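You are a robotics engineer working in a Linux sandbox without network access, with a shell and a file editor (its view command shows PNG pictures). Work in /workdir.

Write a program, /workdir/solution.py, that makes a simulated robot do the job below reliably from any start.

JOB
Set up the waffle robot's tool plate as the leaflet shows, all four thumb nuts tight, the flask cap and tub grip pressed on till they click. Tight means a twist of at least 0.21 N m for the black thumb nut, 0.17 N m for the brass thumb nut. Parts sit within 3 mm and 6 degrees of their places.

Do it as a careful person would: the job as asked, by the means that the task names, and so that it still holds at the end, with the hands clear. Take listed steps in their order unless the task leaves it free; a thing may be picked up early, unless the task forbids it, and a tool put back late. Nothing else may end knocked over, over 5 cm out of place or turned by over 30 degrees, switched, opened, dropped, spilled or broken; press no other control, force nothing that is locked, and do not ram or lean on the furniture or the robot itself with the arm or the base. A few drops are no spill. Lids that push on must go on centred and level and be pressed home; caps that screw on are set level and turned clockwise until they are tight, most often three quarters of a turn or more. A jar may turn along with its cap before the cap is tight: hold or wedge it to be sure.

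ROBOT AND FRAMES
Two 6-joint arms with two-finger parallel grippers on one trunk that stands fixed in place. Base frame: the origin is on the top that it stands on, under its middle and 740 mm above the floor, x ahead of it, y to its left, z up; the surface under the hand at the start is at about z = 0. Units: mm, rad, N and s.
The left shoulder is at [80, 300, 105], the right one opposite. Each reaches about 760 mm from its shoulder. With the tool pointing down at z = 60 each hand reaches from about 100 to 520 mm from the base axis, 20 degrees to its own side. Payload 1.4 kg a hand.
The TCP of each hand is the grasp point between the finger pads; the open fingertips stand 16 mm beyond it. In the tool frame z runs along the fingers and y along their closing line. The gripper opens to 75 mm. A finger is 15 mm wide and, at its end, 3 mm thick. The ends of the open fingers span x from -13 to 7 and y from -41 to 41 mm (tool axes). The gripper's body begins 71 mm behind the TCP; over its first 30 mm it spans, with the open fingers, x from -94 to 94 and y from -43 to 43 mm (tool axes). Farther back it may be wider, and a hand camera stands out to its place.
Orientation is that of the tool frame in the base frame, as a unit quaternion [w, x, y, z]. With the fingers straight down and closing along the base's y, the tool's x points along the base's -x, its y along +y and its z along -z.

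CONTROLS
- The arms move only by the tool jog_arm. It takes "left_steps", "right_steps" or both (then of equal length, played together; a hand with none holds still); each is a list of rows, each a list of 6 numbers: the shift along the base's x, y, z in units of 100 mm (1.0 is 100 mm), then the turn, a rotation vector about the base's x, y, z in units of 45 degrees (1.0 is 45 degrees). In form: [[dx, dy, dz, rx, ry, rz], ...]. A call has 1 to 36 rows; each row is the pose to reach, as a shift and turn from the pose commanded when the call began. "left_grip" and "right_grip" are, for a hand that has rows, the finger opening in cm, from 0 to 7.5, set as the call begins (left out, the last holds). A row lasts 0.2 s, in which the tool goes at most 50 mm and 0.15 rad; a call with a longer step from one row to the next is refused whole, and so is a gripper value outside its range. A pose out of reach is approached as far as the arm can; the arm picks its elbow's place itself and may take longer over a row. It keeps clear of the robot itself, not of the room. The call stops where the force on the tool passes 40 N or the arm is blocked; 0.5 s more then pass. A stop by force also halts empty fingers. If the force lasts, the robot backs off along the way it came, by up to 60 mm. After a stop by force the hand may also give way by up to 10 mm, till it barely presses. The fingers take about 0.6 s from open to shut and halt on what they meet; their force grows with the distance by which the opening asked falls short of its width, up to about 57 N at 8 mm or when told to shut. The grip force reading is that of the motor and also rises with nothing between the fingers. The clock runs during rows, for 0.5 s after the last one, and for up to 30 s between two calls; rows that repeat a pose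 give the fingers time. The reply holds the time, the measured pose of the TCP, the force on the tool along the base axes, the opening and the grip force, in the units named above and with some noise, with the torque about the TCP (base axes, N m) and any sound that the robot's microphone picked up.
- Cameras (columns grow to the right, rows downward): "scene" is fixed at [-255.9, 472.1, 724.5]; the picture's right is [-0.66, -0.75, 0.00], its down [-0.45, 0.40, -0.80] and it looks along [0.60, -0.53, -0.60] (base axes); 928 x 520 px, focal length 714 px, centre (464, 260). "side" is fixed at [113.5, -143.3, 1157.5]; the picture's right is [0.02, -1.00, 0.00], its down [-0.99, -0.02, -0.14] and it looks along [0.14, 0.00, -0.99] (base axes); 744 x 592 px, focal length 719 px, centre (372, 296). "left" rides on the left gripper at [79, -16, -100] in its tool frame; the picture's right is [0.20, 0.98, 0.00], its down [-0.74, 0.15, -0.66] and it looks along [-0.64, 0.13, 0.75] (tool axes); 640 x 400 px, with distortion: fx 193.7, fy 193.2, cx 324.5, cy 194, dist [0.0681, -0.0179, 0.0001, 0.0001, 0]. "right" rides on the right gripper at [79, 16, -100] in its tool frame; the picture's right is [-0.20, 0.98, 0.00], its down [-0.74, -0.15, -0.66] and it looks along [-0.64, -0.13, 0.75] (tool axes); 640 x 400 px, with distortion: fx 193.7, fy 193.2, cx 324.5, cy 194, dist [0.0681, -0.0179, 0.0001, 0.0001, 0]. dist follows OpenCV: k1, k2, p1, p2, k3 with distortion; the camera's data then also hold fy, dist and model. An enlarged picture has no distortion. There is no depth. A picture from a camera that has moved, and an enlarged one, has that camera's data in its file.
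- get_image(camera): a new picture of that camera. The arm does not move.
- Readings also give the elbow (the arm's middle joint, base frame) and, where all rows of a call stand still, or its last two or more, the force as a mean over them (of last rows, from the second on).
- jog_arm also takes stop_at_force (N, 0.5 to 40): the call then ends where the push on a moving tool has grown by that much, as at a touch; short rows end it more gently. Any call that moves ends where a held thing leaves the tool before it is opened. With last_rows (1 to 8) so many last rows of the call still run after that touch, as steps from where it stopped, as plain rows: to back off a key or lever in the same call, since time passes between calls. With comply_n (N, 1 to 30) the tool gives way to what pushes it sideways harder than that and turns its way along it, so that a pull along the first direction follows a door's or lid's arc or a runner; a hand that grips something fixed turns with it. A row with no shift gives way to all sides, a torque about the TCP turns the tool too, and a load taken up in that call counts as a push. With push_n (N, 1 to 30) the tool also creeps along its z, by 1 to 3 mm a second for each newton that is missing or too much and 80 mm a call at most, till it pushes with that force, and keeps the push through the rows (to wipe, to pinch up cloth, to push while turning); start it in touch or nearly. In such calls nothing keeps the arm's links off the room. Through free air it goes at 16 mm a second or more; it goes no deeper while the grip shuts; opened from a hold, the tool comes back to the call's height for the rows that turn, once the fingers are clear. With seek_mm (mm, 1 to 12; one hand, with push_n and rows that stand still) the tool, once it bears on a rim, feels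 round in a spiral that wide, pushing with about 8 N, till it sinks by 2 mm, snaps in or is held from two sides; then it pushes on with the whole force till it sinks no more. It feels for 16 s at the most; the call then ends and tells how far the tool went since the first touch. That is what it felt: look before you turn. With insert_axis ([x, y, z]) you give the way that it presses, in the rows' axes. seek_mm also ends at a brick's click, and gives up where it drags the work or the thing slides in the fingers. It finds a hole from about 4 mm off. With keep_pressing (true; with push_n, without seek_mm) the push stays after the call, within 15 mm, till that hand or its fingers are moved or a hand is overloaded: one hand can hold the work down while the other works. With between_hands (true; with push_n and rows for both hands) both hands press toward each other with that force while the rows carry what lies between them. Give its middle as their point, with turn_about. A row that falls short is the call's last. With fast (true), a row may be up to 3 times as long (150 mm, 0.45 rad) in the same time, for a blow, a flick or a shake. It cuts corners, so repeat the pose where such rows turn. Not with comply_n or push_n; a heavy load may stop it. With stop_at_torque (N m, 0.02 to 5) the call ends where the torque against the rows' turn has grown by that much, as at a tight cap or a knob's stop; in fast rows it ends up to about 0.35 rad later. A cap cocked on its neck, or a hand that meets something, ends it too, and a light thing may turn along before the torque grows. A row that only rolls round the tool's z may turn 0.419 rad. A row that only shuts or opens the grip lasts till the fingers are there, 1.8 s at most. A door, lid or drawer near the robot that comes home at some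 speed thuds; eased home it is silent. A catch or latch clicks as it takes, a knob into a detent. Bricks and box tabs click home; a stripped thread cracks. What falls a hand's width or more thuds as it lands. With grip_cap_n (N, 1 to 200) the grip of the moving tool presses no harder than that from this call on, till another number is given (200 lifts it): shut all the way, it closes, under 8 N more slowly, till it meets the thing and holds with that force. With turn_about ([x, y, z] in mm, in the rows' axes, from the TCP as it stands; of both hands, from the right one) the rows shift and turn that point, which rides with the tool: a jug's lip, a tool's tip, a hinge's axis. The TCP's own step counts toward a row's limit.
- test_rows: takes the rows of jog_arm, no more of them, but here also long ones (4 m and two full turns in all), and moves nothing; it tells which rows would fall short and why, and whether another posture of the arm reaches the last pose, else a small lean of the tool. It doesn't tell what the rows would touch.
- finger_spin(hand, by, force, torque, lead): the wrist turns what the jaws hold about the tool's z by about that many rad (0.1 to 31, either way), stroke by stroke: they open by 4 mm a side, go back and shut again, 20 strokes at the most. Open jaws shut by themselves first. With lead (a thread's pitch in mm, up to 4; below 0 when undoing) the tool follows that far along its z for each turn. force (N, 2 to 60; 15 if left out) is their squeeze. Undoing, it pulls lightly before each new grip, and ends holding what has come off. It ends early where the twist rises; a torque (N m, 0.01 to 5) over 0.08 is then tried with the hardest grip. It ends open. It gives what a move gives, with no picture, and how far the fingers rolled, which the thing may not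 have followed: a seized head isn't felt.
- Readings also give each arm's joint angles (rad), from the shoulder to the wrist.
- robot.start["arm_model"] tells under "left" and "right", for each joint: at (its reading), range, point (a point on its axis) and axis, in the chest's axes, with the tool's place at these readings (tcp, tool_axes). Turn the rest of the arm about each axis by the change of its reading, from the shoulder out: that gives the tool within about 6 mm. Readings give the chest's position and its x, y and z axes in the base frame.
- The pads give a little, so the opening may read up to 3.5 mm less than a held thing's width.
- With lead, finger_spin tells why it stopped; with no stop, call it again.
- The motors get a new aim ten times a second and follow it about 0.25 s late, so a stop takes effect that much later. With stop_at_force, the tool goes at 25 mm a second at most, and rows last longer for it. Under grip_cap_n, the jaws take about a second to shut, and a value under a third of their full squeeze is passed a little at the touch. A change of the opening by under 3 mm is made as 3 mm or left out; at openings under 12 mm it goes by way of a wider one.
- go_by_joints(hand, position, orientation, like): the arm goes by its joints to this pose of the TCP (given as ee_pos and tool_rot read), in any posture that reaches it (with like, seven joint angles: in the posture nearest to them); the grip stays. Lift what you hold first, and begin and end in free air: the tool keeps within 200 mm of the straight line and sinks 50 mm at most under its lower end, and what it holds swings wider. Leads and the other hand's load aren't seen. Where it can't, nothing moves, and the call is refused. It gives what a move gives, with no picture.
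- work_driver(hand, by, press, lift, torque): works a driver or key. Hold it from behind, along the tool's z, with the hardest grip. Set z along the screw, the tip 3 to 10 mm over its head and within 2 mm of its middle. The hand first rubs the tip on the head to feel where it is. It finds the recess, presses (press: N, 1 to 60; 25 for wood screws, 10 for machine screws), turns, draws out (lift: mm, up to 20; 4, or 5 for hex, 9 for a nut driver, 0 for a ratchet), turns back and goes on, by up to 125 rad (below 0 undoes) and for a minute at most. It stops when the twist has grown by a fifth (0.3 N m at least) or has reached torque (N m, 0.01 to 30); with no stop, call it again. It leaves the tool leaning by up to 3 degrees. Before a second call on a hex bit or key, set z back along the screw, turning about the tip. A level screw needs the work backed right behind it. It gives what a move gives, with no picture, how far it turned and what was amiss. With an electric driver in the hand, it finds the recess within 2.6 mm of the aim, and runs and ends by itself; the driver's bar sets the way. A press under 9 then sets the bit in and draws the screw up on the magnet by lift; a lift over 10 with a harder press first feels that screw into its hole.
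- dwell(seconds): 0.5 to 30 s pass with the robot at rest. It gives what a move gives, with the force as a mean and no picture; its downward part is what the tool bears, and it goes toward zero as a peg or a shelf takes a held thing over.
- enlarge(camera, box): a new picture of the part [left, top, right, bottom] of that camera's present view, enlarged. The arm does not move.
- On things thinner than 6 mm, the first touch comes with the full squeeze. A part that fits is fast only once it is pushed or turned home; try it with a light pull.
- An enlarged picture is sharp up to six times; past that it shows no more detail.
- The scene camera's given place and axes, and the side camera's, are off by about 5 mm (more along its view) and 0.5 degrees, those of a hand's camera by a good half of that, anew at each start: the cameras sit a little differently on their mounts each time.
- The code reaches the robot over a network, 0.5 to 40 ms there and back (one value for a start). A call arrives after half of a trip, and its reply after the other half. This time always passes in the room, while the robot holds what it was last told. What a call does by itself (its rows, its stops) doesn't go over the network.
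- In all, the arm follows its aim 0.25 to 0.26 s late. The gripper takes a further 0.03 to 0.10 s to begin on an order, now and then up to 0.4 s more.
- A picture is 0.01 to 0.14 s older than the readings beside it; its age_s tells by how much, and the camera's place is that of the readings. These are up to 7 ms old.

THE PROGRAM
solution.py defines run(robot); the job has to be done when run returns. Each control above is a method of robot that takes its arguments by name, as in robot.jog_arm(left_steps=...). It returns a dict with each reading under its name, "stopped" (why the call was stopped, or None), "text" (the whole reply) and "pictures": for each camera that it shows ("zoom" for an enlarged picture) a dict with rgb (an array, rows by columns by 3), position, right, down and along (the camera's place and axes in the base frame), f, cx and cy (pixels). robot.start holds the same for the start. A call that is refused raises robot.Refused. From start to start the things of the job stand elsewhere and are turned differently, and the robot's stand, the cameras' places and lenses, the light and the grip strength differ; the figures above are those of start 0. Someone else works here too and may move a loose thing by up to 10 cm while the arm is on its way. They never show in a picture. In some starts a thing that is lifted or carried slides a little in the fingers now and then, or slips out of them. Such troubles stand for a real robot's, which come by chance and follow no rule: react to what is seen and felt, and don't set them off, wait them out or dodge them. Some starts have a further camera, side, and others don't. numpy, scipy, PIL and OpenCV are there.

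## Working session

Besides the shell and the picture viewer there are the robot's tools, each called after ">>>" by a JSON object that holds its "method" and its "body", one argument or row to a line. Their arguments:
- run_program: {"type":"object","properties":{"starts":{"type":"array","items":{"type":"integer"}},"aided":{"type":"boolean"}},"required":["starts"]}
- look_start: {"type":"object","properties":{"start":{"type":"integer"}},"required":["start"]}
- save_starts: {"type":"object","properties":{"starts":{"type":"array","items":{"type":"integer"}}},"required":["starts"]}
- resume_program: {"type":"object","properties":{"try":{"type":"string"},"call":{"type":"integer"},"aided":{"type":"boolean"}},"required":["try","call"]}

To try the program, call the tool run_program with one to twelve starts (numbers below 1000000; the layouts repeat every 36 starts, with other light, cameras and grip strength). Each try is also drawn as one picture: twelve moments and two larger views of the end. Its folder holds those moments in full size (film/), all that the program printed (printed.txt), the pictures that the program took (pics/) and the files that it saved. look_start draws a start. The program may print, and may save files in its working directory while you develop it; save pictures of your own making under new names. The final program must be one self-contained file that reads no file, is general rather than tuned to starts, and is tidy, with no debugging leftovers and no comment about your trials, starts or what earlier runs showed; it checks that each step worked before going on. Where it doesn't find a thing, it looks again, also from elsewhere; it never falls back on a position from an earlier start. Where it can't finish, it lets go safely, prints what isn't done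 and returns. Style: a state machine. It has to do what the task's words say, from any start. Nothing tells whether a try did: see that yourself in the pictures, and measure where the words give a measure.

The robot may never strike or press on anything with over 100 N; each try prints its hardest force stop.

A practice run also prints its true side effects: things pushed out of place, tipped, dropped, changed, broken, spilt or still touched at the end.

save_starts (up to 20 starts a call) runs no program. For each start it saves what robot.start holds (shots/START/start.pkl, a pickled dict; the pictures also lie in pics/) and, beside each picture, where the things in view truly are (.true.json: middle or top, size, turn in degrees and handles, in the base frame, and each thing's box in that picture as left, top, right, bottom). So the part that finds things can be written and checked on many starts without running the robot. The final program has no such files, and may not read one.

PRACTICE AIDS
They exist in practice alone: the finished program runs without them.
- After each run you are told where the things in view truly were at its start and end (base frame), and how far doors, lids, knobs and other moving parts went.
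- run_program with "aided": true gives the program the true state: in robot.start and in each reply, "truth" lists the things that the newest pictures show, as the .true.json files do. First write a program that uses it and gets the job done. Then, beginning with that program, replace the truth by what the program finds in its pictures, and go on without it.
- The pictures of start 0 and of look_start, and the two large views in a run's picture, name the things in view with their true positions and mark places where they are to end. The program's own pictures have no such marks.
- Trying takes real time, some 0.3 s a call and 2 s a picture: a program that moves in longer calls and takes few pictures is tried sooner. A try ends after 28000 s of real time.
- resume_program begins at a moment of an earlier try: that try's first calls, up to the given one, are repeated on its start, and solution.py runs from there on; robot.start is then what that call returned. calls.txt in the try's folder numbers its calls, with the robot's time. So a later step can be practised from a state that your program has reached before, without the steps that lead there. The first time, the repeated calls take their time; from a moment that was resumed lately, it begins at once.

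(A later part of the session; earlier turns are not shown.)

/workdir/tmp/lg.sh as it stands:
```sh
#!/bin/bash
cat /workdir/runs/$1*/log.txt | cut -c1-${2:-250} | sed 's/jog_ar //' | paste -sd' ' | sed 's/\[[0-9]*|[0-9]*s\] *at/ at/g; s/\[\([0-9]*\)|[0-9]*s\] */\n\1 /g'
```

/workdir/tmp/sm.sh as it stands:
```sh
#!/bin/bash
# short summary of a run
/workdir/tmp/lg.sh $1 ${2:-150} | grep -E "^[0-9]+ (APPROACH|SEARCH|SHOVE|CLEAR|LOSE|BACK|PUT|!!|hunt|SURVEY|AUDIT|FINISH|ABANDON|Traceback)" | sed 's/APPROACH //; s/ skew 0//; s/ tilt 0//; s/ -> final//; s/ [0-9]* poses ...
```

>>> {"method": "run_program", "body": {
  "starts": [36,47,48,51,52,53,54,55]
}}

```text
start 36: the program ran to its end; ended at 1065 s after 701 calls; force stops 0; side effects: none; picture: runs/049_start36/film.png
truly, at the start (base frame, mm): fork dock middle [314.0, 127.0, 6.0], turned 166.0 degrees; flask holder middle [141.0, -54.0, 18.0], turned -163.0 degrees; tub cradle middle [271.0, -405.0, 8.0], turned 98.0 degrees; fork body middle [505.0, -20.0, 23.0], turned 155.0 degrees; fork skewer middle [426.0, 231.0, 6.0], turned -14.0 degrees; fork skewer middle [514.0, 221.0, 6.0], turned -39.0 degrees; fork clamp middle [475.0, 112.0, 8.0], turned -95.0 degrees; small flask middle [545.0, -540.0, 46.0], turned 49.0 degrees; small batter tub middle [212.0, -540.0, 23.0], turned -19.0 degrees; corded pull block middle [476.0, -190.0, 16.0], turned -13.0 degrees; oil brush middle [542.0, -457.0, 36.0], turned -129.0 degrees; black thumb nut middle [479.0, 48.0, 8.0], turned -101.0 degrees; black thumb nut middle [216.0, 111.0, 8.0], turned 154.0 degrees; black thumb nut middle [158.0, -241.0, 8.0], turned -20.0 degrees; brass thumb nut middle [507.0, -111.0, 8.0], turned -60.0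 degrees; flask cap middle [437.0, -118.0, 9.0], turned -78.0 degrees
truly, at the end (base frame, mm): fork dock middle [276.0, -25.0, 18.0], turned -90.0 degrees; flask holder middle [278.0, -115.0, 30.0], turned -90.0 degrees; tub cradle middle [315.0, -200.0, 20.0], turned -90.0 degrees; fork body middle [505.0, -20.0, 23.0], turned 155.0 degrees; fork skewer middle [426.0, 231.0, 6.0], turned -14.0 degrees; fork skewer middle [514.0, 221.0, 6.0], turned -39.0 degrees; fork clamp middle [475.0, 112.0, 8.0], turned -95.0 degrees; small flask middle [545.0, -540.0, 46.0], turned 49.0 degrees; small batter tub middle [212.0, -540.0, 23.0], turned -19.0 degrees; corded pull block middle [476.0, -190.0, 16.0], turned -13.0 degrees; oil brush middle [542.0, -457.0, 36.0], turned -129.0 degrees; black thumb nut middle [111.0, 238.0, 14.0], turned -32.0 degrees; black thumb nut middle [237.0, -115.0, 30.0], turned 84.0 degrees; black thumb nut middle [237.0, -200.0, 30.0], turned -1.0 degrees; brass thumb nut middle [507.0, -111.0, 8.0], turned -60.0 degrees; flask cap middle [437.0, -118.0, 9.0], turned -78.0 degrees
Not done: black nut of the fork dock, fork body, left skewer, right skewer, fork clamp, brass nut, batter tub, flask, tub grip, flask cap, oil brush, pull block
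real 1179 cpu 257 MB 467

start 47: the program ran to its end; ended at 1032 s after 670 calls; force stops 0; side effects: none; picture: runs/049_start47/film.png
truly, at the start (base frame, mm): fork dock middle [263.0, 68.0, 6.0], turned -90.0 degrees; flask holder middle [407.0, 94.0, 18.0], turned -101.0 degrees; tub cradle middle [304.0, -377.0, 8.0], turned -103.0 degrees; fork body middle [163.0, 167.0, 23.0], turned 50.0 degrees; fork skewer middle [506.0, 176.0, 6.0], turned -92.0 degrees; fork skewer middle [331.0, 189.0, 6.0], turned 93.0 degrees; fork clamp middle [173.0, -42.0, 8.0], turned -128.0 degrees; small flask middle [306.0, -473.0, 46.0], turned -94.0 degrees; small batter tub middle [225.0, -515.0, 23.0], turned -169.0 degrees; corded pull block middle [559.0, -480.0, 16.0], turned -143.0 degrees; oil brush middle [452.0, -493.0, 36.0], turned -80.0 degrees; black thumb nut middle [169.0, -184.0, 8.0], turned -75.0 degrees; black thumb nut middle [432.0, -133.0, 8.0], turned 80.0 degrees; black thumb nut middle [513.0, 14.0, 8.0], turned -45.0 degrees; brass thumb nut middle [473.0, -319.0, 8.0], turned 159.0 degrees; flask cap middle [444.0, -245.0, 9.0], turned 34.0 degrees
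truly, at the end (base frame, mm): fork dock middle [276.0, -25.0, 18.0], turned -90.0 degrees; flask holder middle [278.0, -115.0, 30.0], turned -90.0 degrees; tub cradle middle [315.0, -200.0, 20.0], turned -90.0 degrees; fork body middle [303.0, -25.0, 38.0], turned 90.0 degrees; fork skewer middle [347.0, -44.0, 32.0], turned -91.0 degrees; fork skewer middle [347.0, -5.0, 32.0], turned -89.0 degrees; fork clamp middle [303.0, -25.0, 43.0], turned 90.0 degrees; small flask middle [306.0, -473.0, 46.0], turned -94.0 degrees; small batter tub middle [225.0, -515.0, 23.0], turned -169.0 degrees; corded pull block middle [559.0, -480.0, 16.0], turned -143.0 degrees; oil brush middle [452.0, -493.0, 36.0], turned -80.0 degrees; black thumb nut middle [237.0, -200.0, 30.0], turned -124.0 degrees; black thumb nut middle [237.0, -115.0, 30.0], turned -108.0 degrees; black thumb nut middle [237.0, -25.0, 30.0], turned -116.0 degrees; brass thumb nut middle [324.0, -72.0, 26.0], turned 2.0 degrees; flask cap middle [444.0, -245.0, 9.0], turned 34.0 degrees
Not done: brass nut, batter tub, flask, tub grip, flask cap, oil brush, pull block
real 1072 cpu 179 MB 347

start 48: the program ran to its end; ended at 1614 s after 1143 calls; force stops 0; side effects: none; picture: runs/049_start48/film.png
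truly, at the start (base frame, mm): fork dock middle [217.0, 67.0, 6.0], turned 88.0 degrees; flask holder middle [377.0, 140.0, 18.0], turned -108.0 degrees; tub cradle middle [347.0, -406.0, 8.0], turned -75.0 degrees; fork body middle [570.0, 190.0, 23.0], turned 170.0 degrees; fork skewer middle [145.0, 191.0, 6.0], turned 97.0 degrees; fork skewer middle [198.0, 294.0, 6.0], turned 85.0 degrees; fork clamp middle [390.0, 260.0, 8.0], turned 41.0 degrees; small flask middle [587.0, -517.0, 46.0], turned -11.0 degrees; small batter tub middle [233.0, -530.0, 23.0], turned -103.0 degrees; corded pull block middle [505.0, -564.0, 16.0], turned 91.0 degrees; oil brush middle [441.0, -541.0, 36.0], turned 114.0 degrees; black thumb nut middle [438.0, 3.0, 8.0], turned -170.0 degrees; black thumb nut middle [166.0, -59.0, 8.0], turned 94.0 degrees; black thumb nut middle [522.0, -197.0, 8.0], turned -84.0 degrees; brass thumb nut middle [486.0, -75.0, 8.0], turned -174.0 degrees; flask cap middle [511.0, -335.0, 9.0], turned 148.0 degrees
truly, at the end (base frame, mm): fork dock middle [276.0, -25.0, 18.0], turned -90.0 degrees; flask holder middle [279.0, -115.0, 30.0], turned -90.0 degrees; tub cradle middle [315.0, -200.0, 20.0], turned -90.0 degrees; fork body middle [304.0, -25.0, 38.0], turned 91.0 degrees; fork skewer middle [348.0, -6.0, 32.0], turned -90.0 degrees; fork skewer middle [348.0, -44.0, 32.0], turned -90.0 degrees; fork clamp middle [304.0, -25.0, 43.0], turned 89.0 degrees; small flask middle [307.0, -115.0, 62.0], turned 19.0 degrees; small batter tub middle [343.0, -200.0, 39.0], turned -90.0 degrees; corded pull block middle [260.0, -280.0, 28.0], turned 90.0 degrees; oil brush middle [360.0, -280.0, 52.0], turned 159.0 degrees; black thumb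 nut middle [237.0, -115.0, 30.0], turned 120.0 degrees; black thumb nut middle [237.0, -200.0, 30.0], turned -57.0 degrees; black thumb nut middle [237.0, -25.0, 30.0], turned 133.0 degrees; brass thumb nut middle [304.0, -25.0, 59.0], turned -30.0 degrees; flask cap middle [307.0, -115.0, 105.0], turned -167.0 degrees
The plate is set up.
real 1727 cpu 259 MB 349

start 51: the program ran to its end; ended at 1503 s after 1064 calls; force stops 0; side effects: none; picture: runs/049_start51/film.png
truly, at the start (base frame, mm): fork dock middle [163.0, 103.0, 6.0], turned -109.0 degrees; flask holder middle [460.0, 116.0, 18.0], turned -114.0 degrees; tub cradle middle [363.0, -371.0, 8.0], turned -89.0 degrees; fork body middle [137.0, -19.0, 23.0], turned 101.0 degrees; fork skewer middle [515.0, 348.0, 6.0], turned 11.0 degrees; fork skewer middle [209.0, 240.0, 6.0], turned 36.0 degrees; fork clamp middle [508.0, 228.0, 8.0], turned -122.0 degrees; small flask middle [585.0, -463.0, 46.0], turned 170.0 degrees; small batter tub middle [342.0, -577.0, 23.0], turned 11.0 degrees; corded pull block middle [529.0, -366.0, 16.0], turned -172.0 degrees; oil brush middle [456.0, -489.0, 36.0], turned 99.0 degrees; black thumb nut middle [458.0, -99.0, 8.0], turned -23.0 degrees; black thumb nut middle [461.0, -219.0, 8.0], turned -97.0 degrees; black thumb nut middle [535.0, -191.0, 8.0], turned 76.0 degrees; brass thumb nut middle [482.0, -298.0, 8.0], turned -7.0 degrees; flask cap middle [153.0, -199.0, 9.0], turned -46.0 degrees
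truly, at the end (base frame, mm): fork dock middle [277.0, -25.0, 18.0], turned -90.0 degrees; flask holder middle [278.0, -115.0, 30.0], turned -89.0 degrees; tub cradle middle [315.0, -200.0, 20.0], turned -90.0 degrees; fork body middle [304.0, -25.0, 38.0], turned 91.0 degrees; fork skewer middle [348.0, -44.0, 32.0], turned -90.0 degrees; fork skewer middle [348.0, -6.0, 32.0], turned -90.0 degrees; fork clamp middle [304.0, -25.0, 43.0], turned -92.0 degrees; small flask middle [306.0, -114.0, 62.0], turned -27.0 degrees; small batter tub middle [342.0, -200.0, 39.0], turned -90.0 degrees; corded pull block middle [260.0, -280.0, 28.0], turned 90.0 degrees; oil brush middle [359.0, -280.0, 52.0], turned -6.0 degrees; black thumb nut middle [237.0, -115.0, 30.0], turned -45.0 degrees; black thumb nut middle [237.0, -200.0, 30.0], turned -31.0 degrees; black thumb nut middle [237.0, -25.0, 30.0], turned -115.0 degrees; brass thumb nut middle [304.0, -25.0, 59.0], turned -17.0 degrees; flask cap middle [306.0, -114.0, 105.0], turned -121.0 degrees
The plate is set up.
real 1620 cpu 244 MB 473

start 52: the program ran to its end; ended at 1383 s after 1119 calls; force stops 0; side effects: none; picture: runs/049_start52/film.png
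truly, at the start (base frame, mm): fork dock middle [295.0, 101.0, 6.0], turned 67.0 degrees; flask holder middle [453.0, 124.0, 18.0], turned -108.0 degrees; tub cradle middle [342.0, -372.0, 8.0], turned -103.0 degrees; fork body middle [568.0, 173.0, 23.0], turned -164.0 degrees; fork skewer middle [330.0, 256.0, 6.0], turned -19.0 degrees; fork skewer middle [127.0, 178.0, 6.0], turned -46.0 degrees; fork clamp middle [162.0, 20.0, 8.0], turned 105.0 degrees; small flask middle [433.0, -542.0, 46.0], turned -59.0 degrees; small batter tub middle [293.0, -582.0, 23.0], turned 133.0 degrees; corded pull block middle [528.0, -359.0, 16.0], turned -21.0 degrees; oil brush middle [557.0, -430.0, 36.0], turned -137.0 degrees; black thumb nut middle [517.0, -246.0, 8.0], turned -95.0 degrees; black thumb nut middle [76.0, 42.0, 8.0], turned -53.0 degrees; black thumb nut middle [504.0, -31.0, 8.0], turned -103.0 degrees; brass thumb nut middle [430.0, -121.0, 8.0], turned 129.0 degrees; flask cap middle [443.0, -289.0, 9.0], turned 108.0 degrees
truly, at the end (base frame, mm): fork dock middle [276.0, -25.0, 18.0], turned -90.0 degrees; flask holder middle [279.0, -115.0, 30.0], turned -90.0 degrees; tub cradle middle [315.0, -200.0, 20.0], turned -90.0 degrees; fork body middle [292.0, -26.0, 39.0], turned 92.0 degrees; fork skewer middle [269.0, 8.0, 28.0], turned 122.0 degrees; fork skewer middle [270.0, -45.0, 74.0], turned -90.0 degrees; fork clamp middle [267.0, -27.0, 41.0], turned 98.0 degrees; small flask middle [433.0, -542.0, 46.0], turned -59.0 degrees; small batter tub middle [293.0, -582.0, 23.0], turned 133.0 degrees; corded pull block middle [528.0, -359.0, 16.0], turned -21.0 degrees; oil brush middle [557.0, -430.0, 36.0], turned -137.0 degrees; black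 thumb nut middle [237.0, -200.0, 30.0], turned 147.0 degrees; black thumb nut middle [237.0, -115.0, 30.0], turned 69.0 degrees; black thumb nut middle [237.0, -25.0, 30.0], turned -116.0 degrees; brass thumb nut middle [203.0, 119.0, 8.0], turned 173.0 degrees; flask cap middle [443.0, -289.0, 9.0], turned 108.0 degrees
Not done: brass nut, batter tub, flask, tub grip, flask cap, oil brush, pull block
real 1594 cpu 209 MB 472

start 53: the program ran to its end; ended at 2053 s after 1934 calls; force stops 0; side effects: none; picture: runs/049_start53/film.png
truly, at the start (base frame, mm): fork dock middle [168.0, -33.0, 6.0], turned -60.0 degrees; flask holder middle [441.0, -28.0, 18.0], turned -76.0 degrees; tub cradle middle [184.0, -464.0, 8.0], turned -128.0 degrees; fork body middle [219.0, 134.0, 23.0], turned -13.0 degrees; fork skewer middle [319.0, 68.0, 6.0], turned -87.0 degrees; fork skewer middle [508.0, 91.0, 6.0], turned -101.0 degrees; fork clamp middle [291.0, 205.0, 8.0], turned -99.0 degrees; small flask middle [378.0, -612.0, 46.0], turned 19.0 degrees; small batter tub middle [253.0, -647.0, 23.0], turned -137.0 degrees; corded pull block middle [516.0, -652.0, 16.0], turned 138.0 degrees; oil brush middle [389.0, -441.0, 36.0], turned 115.0 degrees; black thumb nut middle [459.0, -162.0, 8.0], turned -140.0 degrees; black thumb nut middle [164.0, -174.0, 8.0], turned -19.0 degrees; black thumb nut middle [168.0, -313.0, 8.0], turned -115.0 degrees; brass thumb nut middle [548.0, 6.0, 8.0], turned -9.0 degrees; flask cap middle [453.0, -511.0, 9.0], turned -174.0 degrees
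truly, at the end (base frame, mm): fork dock middle [276.0, -125.0, 18.0], turned -90.0 degrees; flask holder middle [279.0, -215.0, 30.0], turned -90.0 degrees; tub cradle middle [315.0, -300.0, 20.0], turned -90.0 degrees; fork body middle [304.0, -125.0, 38.0], turned -89.0 degrees; fork skewer middle [348.0, -106.0, 32.0], turned -90.0 degrees; fork skewer middle [348.0, -144.0, 32.0], turned -90.0 degrees; fork clamp middle [304.0, -125.0, 43.0], turned -91.0 degrees; small flask middle [306.0, -213.0, 62.0], turned 105.0 degrees; small batter tub middle [342.0, -299.0, 39.0], turned -90.0 degrees; corded pull block middle [516.0, -652.0, 16.0], turned 138.0 degrees; oil brush middle [389.0, -441.0, 36.0], turned 115.0 degrees; black thumb nut middle [237.0, -125.0, 30.0], turned 44.0 degrees; black thumb nut middle [237.0, -215.0, 30.0], turned 9.0 degrees; black thumb nut middle [237.0, -300.0, 30.0], turned 140.0 degrees; brass thumb nut middle [304.0, -125.0, 59.0], turned -107.0 degrees; flask cap middle [469.0, -321.0, 9.0], turned 82.0 degrees
Not done: flask cap, oil brush, pull block
real 2588 cpu 298 MB 478

start 54: the program ran to its end; ended at 1324 s after 936 calls; force stops 0; side effects: none; picture: runs/049_start54/film.png
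truly, at the start (base frame, mm): fork dock middle [205.0, 194.0, 6.0], turned -106.0 degrees; flask holder middle [545.0, 223.0, 18.0], turned -84.0 degrees; tub cradle middle [324.0, -294.0, 8.0], turned -100.0 degrees; fork body middle [102.0, 50.0, 23.0], turned 157.0 degrees; fork skewer middle [393.0, 319.0, 6.0], turned 138.0 degrees; fork skewer middle [198.0, 330.0, 6.0], turned 22.0 degrees; fork clamp middle [480.0, 429.0, 8.0], turned -172.0 degrees; small flask middle [480.0, -494.0, 46.0], turned -22.0 degrees; small batter tub middle [276.0, -458.0, 23.0], turned 48.0 degrees; corded pull block middle [464.0, -407.0, 16.0], turned -22.0 degrees; oil brush middle [192.0, -221.0, 36.0], turned -25.0 degrees; black thumb nut middle [329.0, 168.0, 8.0], turned 86.0 degrees; black thumb nut middle [493.0, -33.0, 8.0], turned 52.0 degrees; black thumb nut middle [149.0, -75.0, 8.0], turned -117.0 degrees; brass thumb nut middle [502.0, -181.0, 8.0], turned -178.0 degrees; flask cap middle [470.0, 55.0, 9.0], turned -27.0 degrees
truly, at the end (base frame, mm): fork dock middle [276.0, 75.0, 18.0], turned -90.0 degrees; flask holder middle [278.0, -15.0, 30.0], turned -90.0 degrees; tub cradle middle [315.0, -100.0, 20.0], turned -90.0 degrees; fork body middle [304.0, 75.0, 38.0], turned 91.0 degrees; fork skewer middle [348.0, 56.0, 32.0], turned -90.0 degrees; fork skewer middle [348.0, 94.0, 32.0], turned -90.0 degrees; fork clamp middle [304.0, 75.0, 43.0], turned -92.0 degrees; small flask middle [307.0, -14.0, 62.0], turned 53.0 degrees; small batter tub middle [342.0, -101.0, 39.0], turned -90.0 degrees; corded pull block middle [260.0, -180.0, 28.0], turned 91.0 degrees; oil brush middle [361.0, -180.0, 52.0], turned 35.0 degrees; black thumb nut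 middle [237.0, -15.0, 30.0], turned 17.0 degrees; black thumb nut middle [237.0, 75.0, 30.0], turned 40.0 degrees; black thumb nut middle [237.0, -100.0, 30.0], turned -160.0 degrees; brass thumb nut middle [304.0, 75.0, 59.0], turned 163.0 degrees; flask cap middle [307.0, -14.0, 105.0], turned 93.0 degrees
The plate is set up.
real 1387 cpu 183 MB 434

start 55: the program ran to its end; ended at 1635 s after 1109 calls; force stops 0; side effects: none; picture: runs/049_start55/film.png
truly, at the start (base frame, mm): fork dock middle [259.0, 473.0, 6.0], turned 70.0 degrees; flask holder middle [478.0, 517.0, 18.0], turned -157.0 degrees; tub cradle middle [190.0, 43.0, 8.0], turned 79.0 degrees; fork body middle [372.0, 638.0, 23.0], turned 64.0 degrees; fork skewer middle [240.0, 681.0, 6.0], turned -76.0 degrees; fork skewer middle [385.0, 742.0, 6.0], turned -61.0 degrees; fork clamp middle [49.0, 495.0, 8.0], turned -143.0 degrees; small flask middle [619.0, -69.0, 46.0], turned 131.0 degrees; small batter tub middle [320.0, -178.0, 23.0], turned -36.0 degrees; corded pull block middle [441.0, 37.0, 16.0], turned 4.0 degrees; oil brush middle [430.0, 137.0, 36.0], turned 137.0 degrees; black thumb nut middle [430.0, 403.0, 8.0], turned 168.0 degrees; black thumb nut middle [521.0, 158.0, 8.0], turned 172.0 degrees; black thumb nut middle [502.0, 323.0, 8.0], turned -106.0 degrees; brass thumb nut middle [137.0, 319.0, 8.0], turned -2.0 degrees; flask cap middle [492.0, 243.0, 9.0], turned -94.0 degrees
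truly, at the end (base frame, mm): fork dock middle [276.0, 375.0, 18.0], turned -90.0 degrees; flask holder middle [278.0, 285.0, 30.0], turned -90.0 degrees; tub cradle middle [315.0, 200.0, 20.0], turned -90.0 degrees; fork body middle [304.0, 375.0, 38.0], turned 91.0 degrees; fork skewer middle [348.0, 394.0, 32.0], turned -90.0 degrees; fork skewer middle [348.0, 355.0, 32.0], turned -90.0 degrees; fork clamp middle [303.0, 374.0, 43.0], turned 88.0 degrees; small flask middle [305.0, 285.0, 62.0], turned -63.0 degrees; small batter tub middle [343.0, 201.0, 39.0], turned -90.0 degrees; corded pull block middle [260.0, 120.0, 28.0], turned 89.0 degrees; oil brush middle [361.0, 120.0, 52.0], turned 1.0 degrees; black thumb nut middle [237.0, 200.0, 30.0], turned -116.0 degrees; black thumb nut middle [237.0, 375.0, 30.0], turned 73.0 degrees; black thumb nut middle [237.0, 285.0, 30.0], turned -26.0 degrees; brass thumb nut middle [304.0, 375.0, 59.0], turned 6.0 degrees; flask cap middle [305.0, 285.0, 105.0], turned 88.0 degrees
The plate is set up.
real 1765 cpu 280 MB 480
```

```bash
cd /workdir; for s in 36 47 48 51 52 53 54 55; do echo -n "$s: "; grep -o "DROP [a-z]*" runs/049_start$s/log.txt | cut -c6- | tr '\n' ' '; echo " slips $(grep -c 'left the tool' runs/049_start$s/log.txt)"; done; for s in 36 47; do echo == $s; tmp/sm.sh 049_start$s 130 > tmp/l.txt; n=$(grep -n "Slipped" tmp/l.txt | tail -1 | cut -d: -f1); sed -n "$((n-2)),\$p" tmp/l.txt | head -30; done
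```

```text
36: holder nut  slips 0
47: nut body brass  slips 0
48: cradle dock nut nut nut body brass tub  slips 0
51: cradle dock nut nut brass flask  slips 0
52: dock brass  slips 0
53: cradle nut nut cap  slips 0
54: nut body skewer  slips 0
55: nut body brass brush pull  slips 0
== 36
331 nut left w28 at [478 47 -0] 
344 !! DROP nut row 20 of 43 at [326 16 43] 
346 !! Slipped 
346 LOSE_LOAD  
348 SEARCH  
356 hunt nut -> None 3s 
364 hunt nut -> None 4s 
371 hunt nut -> [322.7 -102.3 21.6][70 75 70] 0.89 23 False 5s 
379 hunt nut -> [472.3 -13.0 14.1][53 36 56] 0.63 34 False 6s 
387 hunt nut -> [475.7 -12.0 12.8][69 46 52] 0.87 46 True 8s 
390 nut right w28 tilt 14 skew 10 at [477 -10 13] -> [156 -64 14] 
393 SEARCH  
401 hunt nut -> [580.3 56.3 62.1][0 -130 -124] 0.68 16 False 4s 
408 hunt nut -> [583.7 76.6 62.8][85 -2 -2] 0.53 20 False 6s 
414 hunt nut -> [530.5 -36.5 14.0][62 -96 -83] 0.64 21 False 10s 
421 hunt nut -> [586.1 43.0 33.7][4 131 120] 0.55 24 False 17s 
427 hunt nut -> [595.6 -70.9 30.1][87 -49 -48] 0.68 34 True 6s 
427 CLEAR_WAY  
427 SHOVE  
427 SEARCH  
433 hunt nut -> None 2s 
440 hunt nut -> [583.6 -79.7 25.5][49 73 99] 0.55 7 False 2s 
448 hunt nut -> None 2s 
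453 hunt nut -> [584.3 -207.2 58.6][60 106 78] 0.54 35 False 3s 
461 hunt nut -> [584.9 -213.9 52.6][59 94 81] 0.54 53 False 4s 
468 hunt nut -> [600.3 -204.0 47.2][72 -62 -64] 0.55 66 False 5s 
473 hunt nut -> [599.7 -203.5 47.7][72 -62 -63] 0.56 85 False 5s 
473 SURVEY  
481 hunt nut -> [108.7 236.3 19.5][-160 -16 7] 0.62 27 False 13s 
488 hunt nut -> [104.0 231.2 11.3][31 108 110] 0.87 51 False 10s 
== 47
573 brass right w24 at [475 -320 0] 
586 !! DROP brass row 25 of 31 at [321 -59 75] 
588 !! Slipped 
588 LOSE_LOAD  
590 SEARCH  
597 hunt brass -> [326.6 -67.1 30.3][141 13 -7] 0.88 36 False 2s 
605 hunt brass -> [326.6 -67.3 31.7][141 13 -7] 0.90 70 True 2s 
605 CLEAR_WAY  
605 SHOVE  
605 SEARCH  
613 hunt brass -> [327.3 -66.9 29.9][139 13 -8] 0.86 31 False 1s 
621 hunt brass -> [326.6 -67.3 31.8][139 17 -9] 0.87 58 True 2s 
621 CLEAR_WAY  
621 SHOVE  
621 SEARCH  
629 hunt brass -> [327.1 -66.9 30.3][139 17 -9] 0.89 33 False 1s 
637 hunt brass -> [326.8 -67.1 30.9][139 16 -9] 0.89 60 True 2s 
637 CLEAR_WAY  
637 SHOVE  
637 SEARCH  
645 hunt brass -> [327.1 -66.7 30.4][140 16 -9] 0.90 33 False 1s 
653 hunt brass -> [326.6 -67.1 31.9][140 16 -9] 0.88 58 True 2s 
653 CLEAR_WAY  
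653 SHOVE  
653 SEARCH  
661 hunt brass -> [327.1 -66.8 30.3][139 16 -9] 0.90 34 False 1s 
669 hunt brass -> [327.1 -66.8 30.4][139 16 -9] 0.89 60 True 3s 
669 FINISH cradle [0.3 -0.0 -0.3] 0.3 holder [-0.2 0.1 -0.4] 0.1 dock [0.0 -0.0 -0.5] 0.3 nut [0.0 -0.1 -0.2] 0.3 nut [0.1 
```

```bash
cd /workdir; for s in 52 53; do echo == $s; tmp/sm.sh 049_start$s 110 > tmp/l.txt; n=$(grep -n "Slipped" tmp/l.txt | tail -1 | cut -d: -f1); sed -n "$((n-2)),\$p" tmp/l.txt | head -32; done
```

```text
== 52
523 brass right w24 at [425 -120 0] 
536 !! DROP brass row 20 of 31 at [337 -70 64] 
538 !! Slipped 
538 LOSE_LOAD  
540 SEARCH  
547 hunt brass -> [337.5 -67.7 8.2][2 9 -168] 1.00 31 False 3s 
555 hunt brass -> [338.2 -69.2 12.0][3 -3 -0] 0.96 68 True 3s 
558 brass right w24 tilt 1 skew -40 at [338 -70 12] -> [255 69 0] 
579 brass right w24 at [258 69 0] 
595 PUT_BACK  
603 brass right w24 at [258 70 0] 
683 PUT_BACK  
689 SEARCH  
696 hunt brass -> [256.7 71.7 -4.2][2 1 55] 0.94 32 False 1s 
703 hunt brass -> [256.0 69.1 -0.2][1 1 12] 0.96 64 True 3s 
703 CLEAR_WAY  
703 SHOVE  
713 SEARCH  
721 hunt brass -> [224.4 61.9 -0.9][0 1 12] 0.95 41 False 1s 
728 hunt brass -> [224.4 61.3 -0.0][-0 -0 12] 0.98 70 True 2s 
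728 CLEAR_WAY  
728 SHOVE  
738 SEARCH  
746 hunt brass -> [193.0 60.0 -0.2][-2 0 -168] 0.97 41 False 2s 
753 hunt brass -> [192.9 59.7 0.2][-0 1 0] 0.97 73 True 3s 
753 CLEAR_WAY  
753 SHOVE  
763 SEARCH  
770 hunt brass -> [194.3 89.8 -1.3][-0 0 0] 0.96 42 False 2s 
777 hunt brass -> [194.1 89.1 -0.2][-0 0 12] 0.98 75 True 3s 
777 CLEAR_WAY  
777 SHOVE  
== 53
969 cap right w29 tilt -10 at [459 -515 -0] 
983 !! DROP cap row 11 of 24 at [444 -372 68] 
985 !! Slipped 
985 LOSE_LOAD  
987 SEARCH  
994 hunt cap -> [479.1 -324.7 15.9][0 179 1] 0.99 63 False 3s 
1001 hunt cap -> [478.6 -324.9 17.2][-17 178 1] 1.00 126 True 5s 
1003 cap right w29 tilt 40 at [478 -325 17] -> [466 -158 18] 
1010 cap right w29 at [479 -325 -1] 
1090 PUT_BACK  
1098 cap right w29 at [477 -328 0] 
1174 PUT_BACK  
1182 cap right w29 at [477 -326 0] 
1257 PUT_BACK  
1265 cap right w29 at [476 -326 0] 
1349 PUT_BACK  
1357 cap right w29 at [475 -325 0] 
1449 PUT_BACK  
1457 cap right w29 at [476 -326 0] 
1532 PUT_BACK  
1540 cap right w29 at [475 -326 0] 
1628 PUT_BACK  
1636 cap right w29 at [476 -326 0] 
1731 PUT_BACK  
1739 cap right w29 at [476 -325 0] 
1831 PUT_BACK  
1839 cap right w29 at [476 -328 0] 
1927 PUT_BACK  
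1933 FINISH cradle [0.4 0.8 0.0] 0.4 holder [0.1 0.4 -0.1] 0.2 dock [-0.2 0.4 -0.2] 0.2 nut [0.2 -0.0  
```

```bash
cd /workdir; tmp/lg.sh 049_start52 230 > tmp/l.txt; awk '$1>=555 && $1<=630' tmp/l.txt | cut -c1-190 | sed 's/ M \[[^]]*\]//' | head -100
```

```text
555 view 144 left cradle 0.98 plate 0.94 holder 0.96 dock 0.82 clamp 0.93 body 0.90 nut 0.88 nut 0.95 cap 0.92 skewer 0.92 skewer 0.87 grip 0.96 tub 0.81 nut 0.89 
555 hunt brass 34 poses -> [338.2 -69.2 12.0][3 -3 -0] 0.96 68 True 3s 
555 CHOOSE brass nut try 1 missing [] 
556 l 23 [-132.9 560.3 140.8]  -> [196.3 539.0 303.4] F [2 2 4] gap 16.9 0.0   t793  at [-1.2 0.8 -0.5] 
558 APPROACH brass right w24 tilt 1 skew -40 at [338 -70 12] -> [255 69 0] 
559 r 23 [136.3 478.8 -181.2]  -> [335.5 -58.5 124.9] F [6 5 1] gap 74.6 0.0   t798  at [-1.8 -0.8 0.5] 
560 r 1 [0.0 0.0 0.0] {'right_grip': 7.29} -> [335.5 -58.5 124.6] F [4 2 1] gap 74.6 0.0   t799 
561 view 145 right holder 0.99 clamp 0.96 dock 0.92 body 0.96 cradle 0.99 plate 0.98 skewer 0.90 skewer 0.93 brass 0.92 
562 r 5 [1.4 0.7 -61.7]  -> [339.5 -58.8 65.0] F [-1 1 2] gap 74.6 0.1   t801  at [2.1 -1.9 0.1] 
563 view 146 right brass 0.92 holder 0.99 clamp 0.77 skewer 0.95 dock 0.78 
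564 r 2 [-2.7 2.1 -20.4]  -> [336.6 -57.7 44.4] F [-0 -2 3] gap 74.6 0.0   t802  at [-0.4 -1.2 -0.1] 
565 view 147 right brass 0.95 holder 0.99 clamp 0.76 skewer 0.93 dock 0.76 
565 GRASP  
566 r 1 [-0.7 2.0 -6.6]  -> [336.3 -55.6 36.9] F [3 1 1] gap 74.6 0.0   t803  at [0.2 -0.3 -0.9] 
567 r 1 [-0.1 0.1 -3.5]  -> [335.6 -56.1 33.3] F [-0 0 1] gap 74.6 0.1   t803  at [-0.5 -0.7 -0.5] 
568 r 1 [0.0 0.0 0.0] {'grip_cap_n': 200.0, 'right_grip': 0.0} -> [335.1 -43.9 34.8] F [2 6 4] gap 22.4 51.2   t805 
569 r 2 [-1.3 11.1 11.3]  -> [334.9 -42.0 40.1] F [1 2 -5] gap 22.4 51.2   t805  at [-0.2 2.0 -2.7] 
570 view 148 right holder 0.89 clamp 1.00 brass 0.83 
570 held err [79.5 -120.3 19.3][4.3 -1.0 42.3] slide [-1.8 -0.0 -1.9][0.7 -0.2 -3.2] 
570 CARRY  
571 r 15 [-83.7 128.0 -7.2]  -> [248.1 83.1 37.5] F [1 2 1] gap 22.4 51.0   t809  at [-1.6 -2.8 0.8] 
572 view 149 right brass 0.87 
572 held err [-1.6 -4.1 12.3][-0.9 -0.4 0.4] slide [-2.0 -0.1 -1.9][0.8 -0.7 -3.2] 
572 SET_DOWN  
573 r 2 [1.5 3.7 -8.0]  -> [252.7 86.0 28.6] F [-1 -2 0] gap 22.4 51.4   t810  at [2.8 -0.8 -0.6] 
574 r 3 [-2.5 0.7 -4.0]  -> [250.1 87.2 27.6] F [4 5 10] gap 22.4 50.7   t811  at [0.3 0.4 2.8] 
574 RELEASE [0.4 0.3 2.3][-0.1 -0.4 0.0] 
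575 r 1 [0.0 0.0 0.0] {'right_grip': 2.9} -> [251.1 90.3 28.7] F [-2 -2 7] gap 29.3 0.0   t812 
576 r 4 [1.4 2.7 34.5]  -> [251.5 91.0 56.3] F [1 -0 -3] gap 29.5 0.0   t814  at [0.2 1.0 -0.4] 
577 view 150 right brass 0.91 
577 CHOOSE brass nut try 2 missing [] 
579 APPROACH brass right w24 tilt 0 skew 0 at [258 69 0] -> final 
580 r 33 [-3.2 -11.3 67.8]  -> [247.3 79.1 126.2] F [2 4 1] gap 29.5 0.1   t821  at [-0.5 -0.1 0.8] 
581 r 1 [0.0 0.0 0.0] {'right_grip': 3.8} -> [247.7 79.6 127.3] F [-1 -0 1] gap 38.5 0.0   t822 
582 view 151 right dock 0.70 plate 0.81 nut 0.67 clamp 0.41 brass 0.95 
583 r 6 [-0.7 1.4 -74.2]  -> [248.3 80.9 53.3] F [0 0 2] gap 38.5 0.0   t824  at [1.3 -0.4 -0.9] 
584 view 152 right brass 0.87 
585 r 2 [-0.1 -0.3 -18.9]  -> [246.3 81.0 36.0] F [1 1 1] gap 38.5 0.2   t825  at [-1.8 0.2 1.5] 
586 view 153 right brass 0.92 
586 GRASP  
587 r 1 [-0.2 0.6 -5.7]  -> [245.9 80.2 27.7] F [1 3 1] gap 38.5 0.0   t826  at [-0.7 -1.3 -1.4] 
588 r 1 [0.2 0.1 0.4]  -> [245.8 80.4 27.6] F [1 1 0] gap 38.5 0.0   t826  at [-0.8 -1.1 -1.4] 
589 r 1 [0.2 0.1 0.7]  -> [246.5 81.6 29.4] F [-2 -8 0] gap 38.5 0.0   t827  at [-0.1 0.1 0.4] 
590 r 1 [-0.1 1.2 -4.8]  -> [246.9 83.7 26.2] F [-1 -4 0] gap 38.5 0.0   t828  at [0.3 2.2 1.2] 
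591 r 1 [0.0 0.0 0.0] {'grip_cap_n': 200.0, 'right_grip': 0.0} -> [248.0 83.0 26.2] F [2 4 2] gap 22.9 50.6   t829 
592 r 2 [1.4 0.9 11.8]  -> [248.1 84.1 34.9] F [1 3 -1] gap 22.9 50.8   t830  at [0.0 1.3 0.7] 
593 view 154 right brass 0.95 
593 held err [-39.2 96.9 -43.2][0.3 -0.7 10.9] slide [-0.3 0.0 1.3][-0.1 0.2 0.0] 
593 CARRY  
594 r 11 [43.7 -97.2 60.0]  -> [291.6 -13.7 97.6] F [0 0 1] gap 22.9 50.7   t833  at [0.6 0.8 0.7] 
595 view 155 right clamp 0.61 dock 0.48 body 0.28 nut 0.68 plate 0.53 brass 0.95 
595 held err [1.2 1.3 21.4][0.3 0.2 -0.2] slide [-0.3 0.0 1.3][0.0 0.1 0.2] 
595 PUT_BACK  
596 r 11 [-43.7 95.0 -59.6]  -> [247.5 80.5 39.0] F [1 -1 2] gap 22.9 50.8   t836  at [-0.6 -1.6 0.9] 
597 r 1 [-0.1 1.9 -9.4]  -> [246.4 82.5 27.9] F [1 1 1] gap 22.9 51.1   t836  at [-1.6 0.3 -1.8] 
598 r 2 [2.1 -0.8 -2.6]  -> [247.6 81.5 25.8] F [-3 -6 2] gap 22.9 50.7   t837  at [-0.4 -0.8 0.1] 
598 RELEASE [258.3 70.0 0.2][-0.1 -0.3 -79.7] 
599 r 1 [0.0 0.0 0.0] {'right_grip': 2.9} -> [247.8 82.1 24.4] F [-2 -4 -1] gap 28.8 0.1   t839 
600 r 4 [-0.1 -1.0 29.4]  -> [249.1 82.2 51.4] F [1 1 -2] gap 28.8 0.1   t840  at [1.0 0.5 -1.0] 
601 view 156 right brass 0.91 
601 CHOOSE brass nut try 3 missing [] 
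603 APPROACH brass right w24 tilt 0 skew 0 at [258 70 0] -> final 
604 r 33 [8.0 6.2 75.8]  -> [257.3 87.9 128.0] F [5 7 3] gap 28.8 0.0   t847  at [1.9 2.1 -0.9] 
605 r 1 [0.0 0.0 0.0] {'right_grip': 3.8} -> [257.5 87.2 127.2] F [4 5 2] gap 37.8 0.0   t848 
606 view 157 right plate 0.93 dock 0.88 nut 0.83 brass 0.97 
607 r 5 [-2.1 -2.1 -67.9]  -> [255.4 86.2 62.4] F [1 2 1] gap 37.8 0.0   t850  at [-0.4 0.1 0.1] 
608 view 158 right brass 0.93 
609 r 2 [-0.4 0.1 -20.3]  -> [256.5 86.0 43.1] F [0 1 2] gap 37.8 0.1   t851  at [1.5 -0.7 1.0] 
610 view 159 right brass 0.93 
610 GRASP  
611 r 1 [-0.8 0.3 -6.8]  -> [255.0 86.1 36.3] F [0 0 2] gap 37.8 0.1   t852  at [-0.3 -0.2 0.2] 
612 r 1 [0.5 -0.1 -4.2]  -> [254.5 86.0 32.5] F [2 4 6] gap 37.6 0.0   t852  at [-0.7 -0.4 0.4] 
613 r 1 [0.0 0.0 0.0] {'grip_cap_n': 200.0, 'right_grip': 0.0} -> [254.7 86.3 32.2] F [1 0 3] gap 22.2 51.0   t853 
614 r 2 [-0.7 -0.6 10.7]  -> [254.4 85.6 39.2] F [0 -0 -3] gap 22.2 51.2   t854  at [-0.3 -0.6 -1.0] 
615 view 160 right brass 0.87 
615 held err [-40.7 93.3 -45.0][-0.7 -0.3 -154.6] slide [1.0 -0.0 0.4][0.1 0.1 -0.1] 
615 CARRY  
616 r 29 [34.2 -97.5 57.6]  -> [288.5 -11.7 99.5] F [0 0 2] gap 22.2 50.8   t861  at [-0.6 0.5 1.1] 
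617 view 161 right dock 0.73 clamp 0.74 body 0.57 nut 0.66 skewer 0.23 plate 0.81 brass 0.91 
617 held err [-2.1 0.6 22.5][-0.2 0.6 -0.1] slide [1.0 0.0 0.4][0.0 0.4 -0.0] 
617 ALIGN  
618 r 2 [2.4 -1.3 -10.5]  -> [290.1 -13.4 88.0] F [5 6 1] gap 22.2 51.3   t862  at [0.0 -1.1 -0.5] 
619 view 162 right clamp 0.78 dock 0.80 skewer 0.19 body 0.66 nut 0.60 plate 1.00 brass 0.95 
619 held err [-0.6 -1.6 11.4][-0.5 0.2 0.3] slide [1.1 0.0 0.3][0.0 0.6 -0.1] 
620 r 1 [-0.2 1.5 0.3]  -> [290.8 -12.8 87.7] F [4 6 1] gap 22.2 51.5   t863  at [0.2 -1.0 -0.8] 
621 view 163 right clamp 0.77 skewer 0.15 body 0.61 dock 0.75 nut 0.45 plate 1.00 brass 0.95 
621 held err [0.2 -0.8 10.9][-0.3 0.1 0.1] slide [1.1 0.0 0.3][0.0 0.6 -0.1] 
621 INSERT [0.2 -0.8 10.9][-0.3 0.1 0.1] 
622 r 3 [-0.9 0.9 -8.0]  -> [290.4 -12.7 85.8] F [1 3 12] gap 22.2 51.2   t864  at [0.0 -0.9 5.6] 
622 ALIGN  
623 r 1 [-0.0 -1.0 6.7]  -> [290.6 -12.9 88.2] F [-3 -3 -2] gap 22.2 50.9   t865  at [0.2 -1.0 -0.0] 
624 view 164 right clamp 0.79 skewer 0.15 dock 0.73 body 0.62 plate 1.00 nut 0.47 brass 0.95 
624 held err [0.2 -0.6 11.8][-0.4 -0.3 -0.2] slide [1.2 0.0 0.3][0.0 0.7 -0.1] 
624 INSERT [0.2 -0.6 11.8][-0.4 -0.3 -0.2] 
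625 r 3 [0.4 0.9 -8.8]  -> [290.0 -12.4 85.1] F [1 3 17] gap 22.2 51.2   t866  at [-0.5 -0.1 5.1] 
625 ALIGN  
626 r 1 [-0.4 -0.7 8.6]  -> [289.8 -12.5 87.3] F [-4 -4 -1] gap 22.2 50.9   t867  at [-0.7 -0.1 -0.7] 
627 view 165 right clamp 0.74 skewer 0.15 body 0.66 dock 0.72 nut 0.49 plate 1.00 brass 0.95 
627 held err [-0.3 0.1 10.8][-0.1 -0.2 -0.1] slide [1.2 0.0 0.3][0.0 0.7 -0.1] 
627 INSERT [-0.3 0.1 10.8][-0.1 -0.2 -0.1] 
```

```bash
cd /workdir; for d in runs/0[2-4]*; do [ -f $d/log.txt ] && awk -v d=$d '/APPROACH/{a=$3} /\] GRASP/{g=1} /grip_cap_n.: 200/{match($0,/-> \[[^]]*\]/);p=substr($0,RSTART+3,RLENGTH-3);t=$NF} /left the tool/{match($0,/-> \[[^]]*\]/);q=substr($0,RSTART+3,RLENGTH-3);match($0,/in row [0-9]*/);print d,a,p,t,"->",q,$NF,substr($0,RSTART,RLENGTH),"of",$4}' $d/log.txt; done | cut -c6-150; ls -d runs/0[2-4]* | wc -l
```

```text
026_start1 cradle [233.9 -93.7 19.5] t93 -> [257.6 -18.5 67.6] t97 in row 10 of 33
028_start14 nut [219.6 -1.3 43.0] t714 -> [222.9 18.9 72.9] t721 in row 26 of 31
043_start39 pull [167.1 -135.5 25.8] t1446 -> [271.8 64.4 66.9] t1454 in row 30 of 32
043_start44 clamp [136.3 -49.8 26.3] t949 -> [216.1 -67.0 81.7] t952 in row 7 of 14
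73
```

```bash
cd /workdir; tmp/lg.sh 049_start53 230 > tmp/l.txt; awk '$1>=1001 && $1<=1035' tmp/l.txt | grep -v "^[0-9]* [lr] " | cut -c1-150 | head -40;  tmp/lg.sh 049_start36 230 > tmp/l2.txt; awk '$1>=473' tmp/l2.txt | grep -v "^[0-9]* [lr] \|view" | cut -c1-120 | head -50
```

```text
1001 gated grip 0.74 30/30 
1001 view 270 right plate 0.85 tub 0.83 cradle 0.75 holder 0.99 grip 0.79 brush 0.92 nut 0.90 skewer 0.98 dock 0.97 skewer 1.00 
1001 hunt cap 40 poses -> [478.6 -324.9 17.2][-17 178 1] 1.00 126 True 5s 
1001 CHOOSE flask cap try 1 missing [] 
1003 APPROACH cap right w29 tilt 40 skew 0 at [478 -325 17] -> [466 -158 18] 
1006 view 271 right plate 0.99 grip 0.90 cradle 0.96 stand 0.99 cap 0.79 
1008 view 272 right cap 0.80 
1008 CHOOSE flask cap try 2 missing [] 
1010 APPROACH cap right w29 tilt 0 skew 0 at [479 -325 -1] -> final 
1013 view 273 right cradle 0.94 plate 1.00 grip 0.69 cap 0.98 
1015 view 274 right cap 0.99 
1017 view 275 right cap 1.00 
1017 GRASP  
1022 view 276 right cap 1.00 
1022 held err [164.9 -106.7 -87.9][-1.6 0.3 -49.3] slide [-0.7 -0.2 -0.7][-0.1 -0.3 0.0] 
1022 CARRY  
1024 view 277 right cradle 0.96 holder 0.99 plate 0.96 tub 0.84 nut 0.94 flask 0.87 cap 1.00 
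1024 held err [0.3 -1.3 25.9][-0.3 0.5 -0.3] slide [-0.8 -0.2 -0.7][-0.0 -0.4 0.0] 
1024 ALIGN  
1026 view 278 right cradle 0.98 holder 0.99 plate 0.95 tub 0.79 nut 0.94 flask 0.89 cap 1.00 
1026 held err [-0.4 -0.4 15.0][-0.2 0.2 0.1] slide [-0.8 -0.2 -0.7][-0.0 -0.4 0.0] 
1026 INSERT [-0.4 -0.4 15.0][-0.2 0.2 0.1] 
1027 ALIGN  
1029 view 279 right cradle 0.97 holder 1.00 tub 0.82 plate 0.93 nut 0.93 flask 0.90 cap 1.00 
1029 held err [-0.5 0.5 13.3][0.2 0.4 0.1] slide [-0.8 -0.2 -0.6][0.0 -0.4 0.0] 
1029 INSERT [-0.5 0.5 13.3][0.2 0.4 0.1] 
1030 ALIGN  
1032 view 280 right cradle 0.98 holder 1.00 plate 0.95 tub 0.83 nut 0.92 flask 0.94 cap 1.00 
1032 held err [-0.6 -0.5 13.9][0.1 0.0 0.1] slide [-0.8 -0.2 -0.6][0.0 -0.4 0.0] 
1032 INSERT [-0.6 -0.5 13.9][0.1 0.0 0.1] 
1033 ALIGN  
1035 view 281 right cradle 0.98 holder 1.00 tub 0.83 plate 0.93 nut 0.88 flask 0.92 cap 1.00 
1035 held err [-0.6 0.6 13.5][0.4 0.2 -0.0] slide [-0.9 -0.2 -0.6][0.0 -0.4 0.0] 
473 hunt nut 88 poses -> [599.7 -203.5 47.7][72 -62 -63] 0.56 85 False 5s 
473 CHOOSE black nut of the fork dock try 5 missing ['nut'] 
473 SURVEY  
481 hunt nut 18 poses -> [108.7 236.3 19.5][-160 -16 7] 0.62 27 False 13s 
488 hunt nut 19 poses -> [104.0 231.2 11.3][31 108 110] 0.87 51 False 10s 
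629 CHOOSE black nut of the fork dock try 5 missing ['nut'] 
629 SEARCH  
636 hunt nut 19 poses -> [102.1 231.0 10.9][31 109 110] 0.85 47 False 2s 
644 hunt nut 37 poses -> [112.7 248.2 14.8][89 -24 -24] 0.75 71 True 2s 
644 CHOOSE black nut of the fork dock try 5 missing [] 
644 CLEAR_WAY  
644 SHOVE  
644 SEARCH  
652 hunt nut 20 poses -> [101.4 230.8 11.0][32 109 111] 0.85 48 False 1s 
660 hunt nut 38 poses -> [101.5 230.0 14.1][30 108 112] 0.75 77 True 2s 
660 CHOOSE black nut of the fork dock try 8 missing [] 
663 test_rows left hand would fall short: row 29, 30, 31, 32, 33, 34 (row 29: the arm would meet the robot's body; short
665 test_rows right hand would fall short: row 32, 33, 34 (row 32: the arm would meet the robot's body; short by 11.0 mm
667 test_rows left hand would fall short: row 29, 30, 31, 32, 33, 34 (row 29: the arm would meet the robot's body; short
668 CLEAR_WAY  
668 SHOVE  
668 SEARCH  
675 hunt nut 20 poses -> [101.3 230.6 10.8][-82 35 -13] 0.87 48 False 2s 
683 hunt nut 38 poses -> [101.2 229.8 13.8][-81 35 -13] 0.78 81 True 3s 
683 CHOOSE black nut of the fork dock try 11 missing [] 
683 CLEAR_WAY  
683 SHOVE  
683 SEARCH  
691 hunt nut 19 poses -> [101.6 230.2 10.3][31 109 110] 0.86 48 False 2s 
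699 hunt nut 37 poses -> [101.3 229.3 14.0][-81 35 -13] 0.76 78 True 4s 
699 CHOOSE black nut of the fork dock try 14 missing [] 
699 FINISH cradle [0.4 0.2 -0.4] 0.1 holder [-0.2 0.2 -0.3] 0.1 dock [-0.2 -0.2 -0.4] 0.3 nut [0.1 -0.1 -0.0] 0.5 nut [0
701 REPORT 
```

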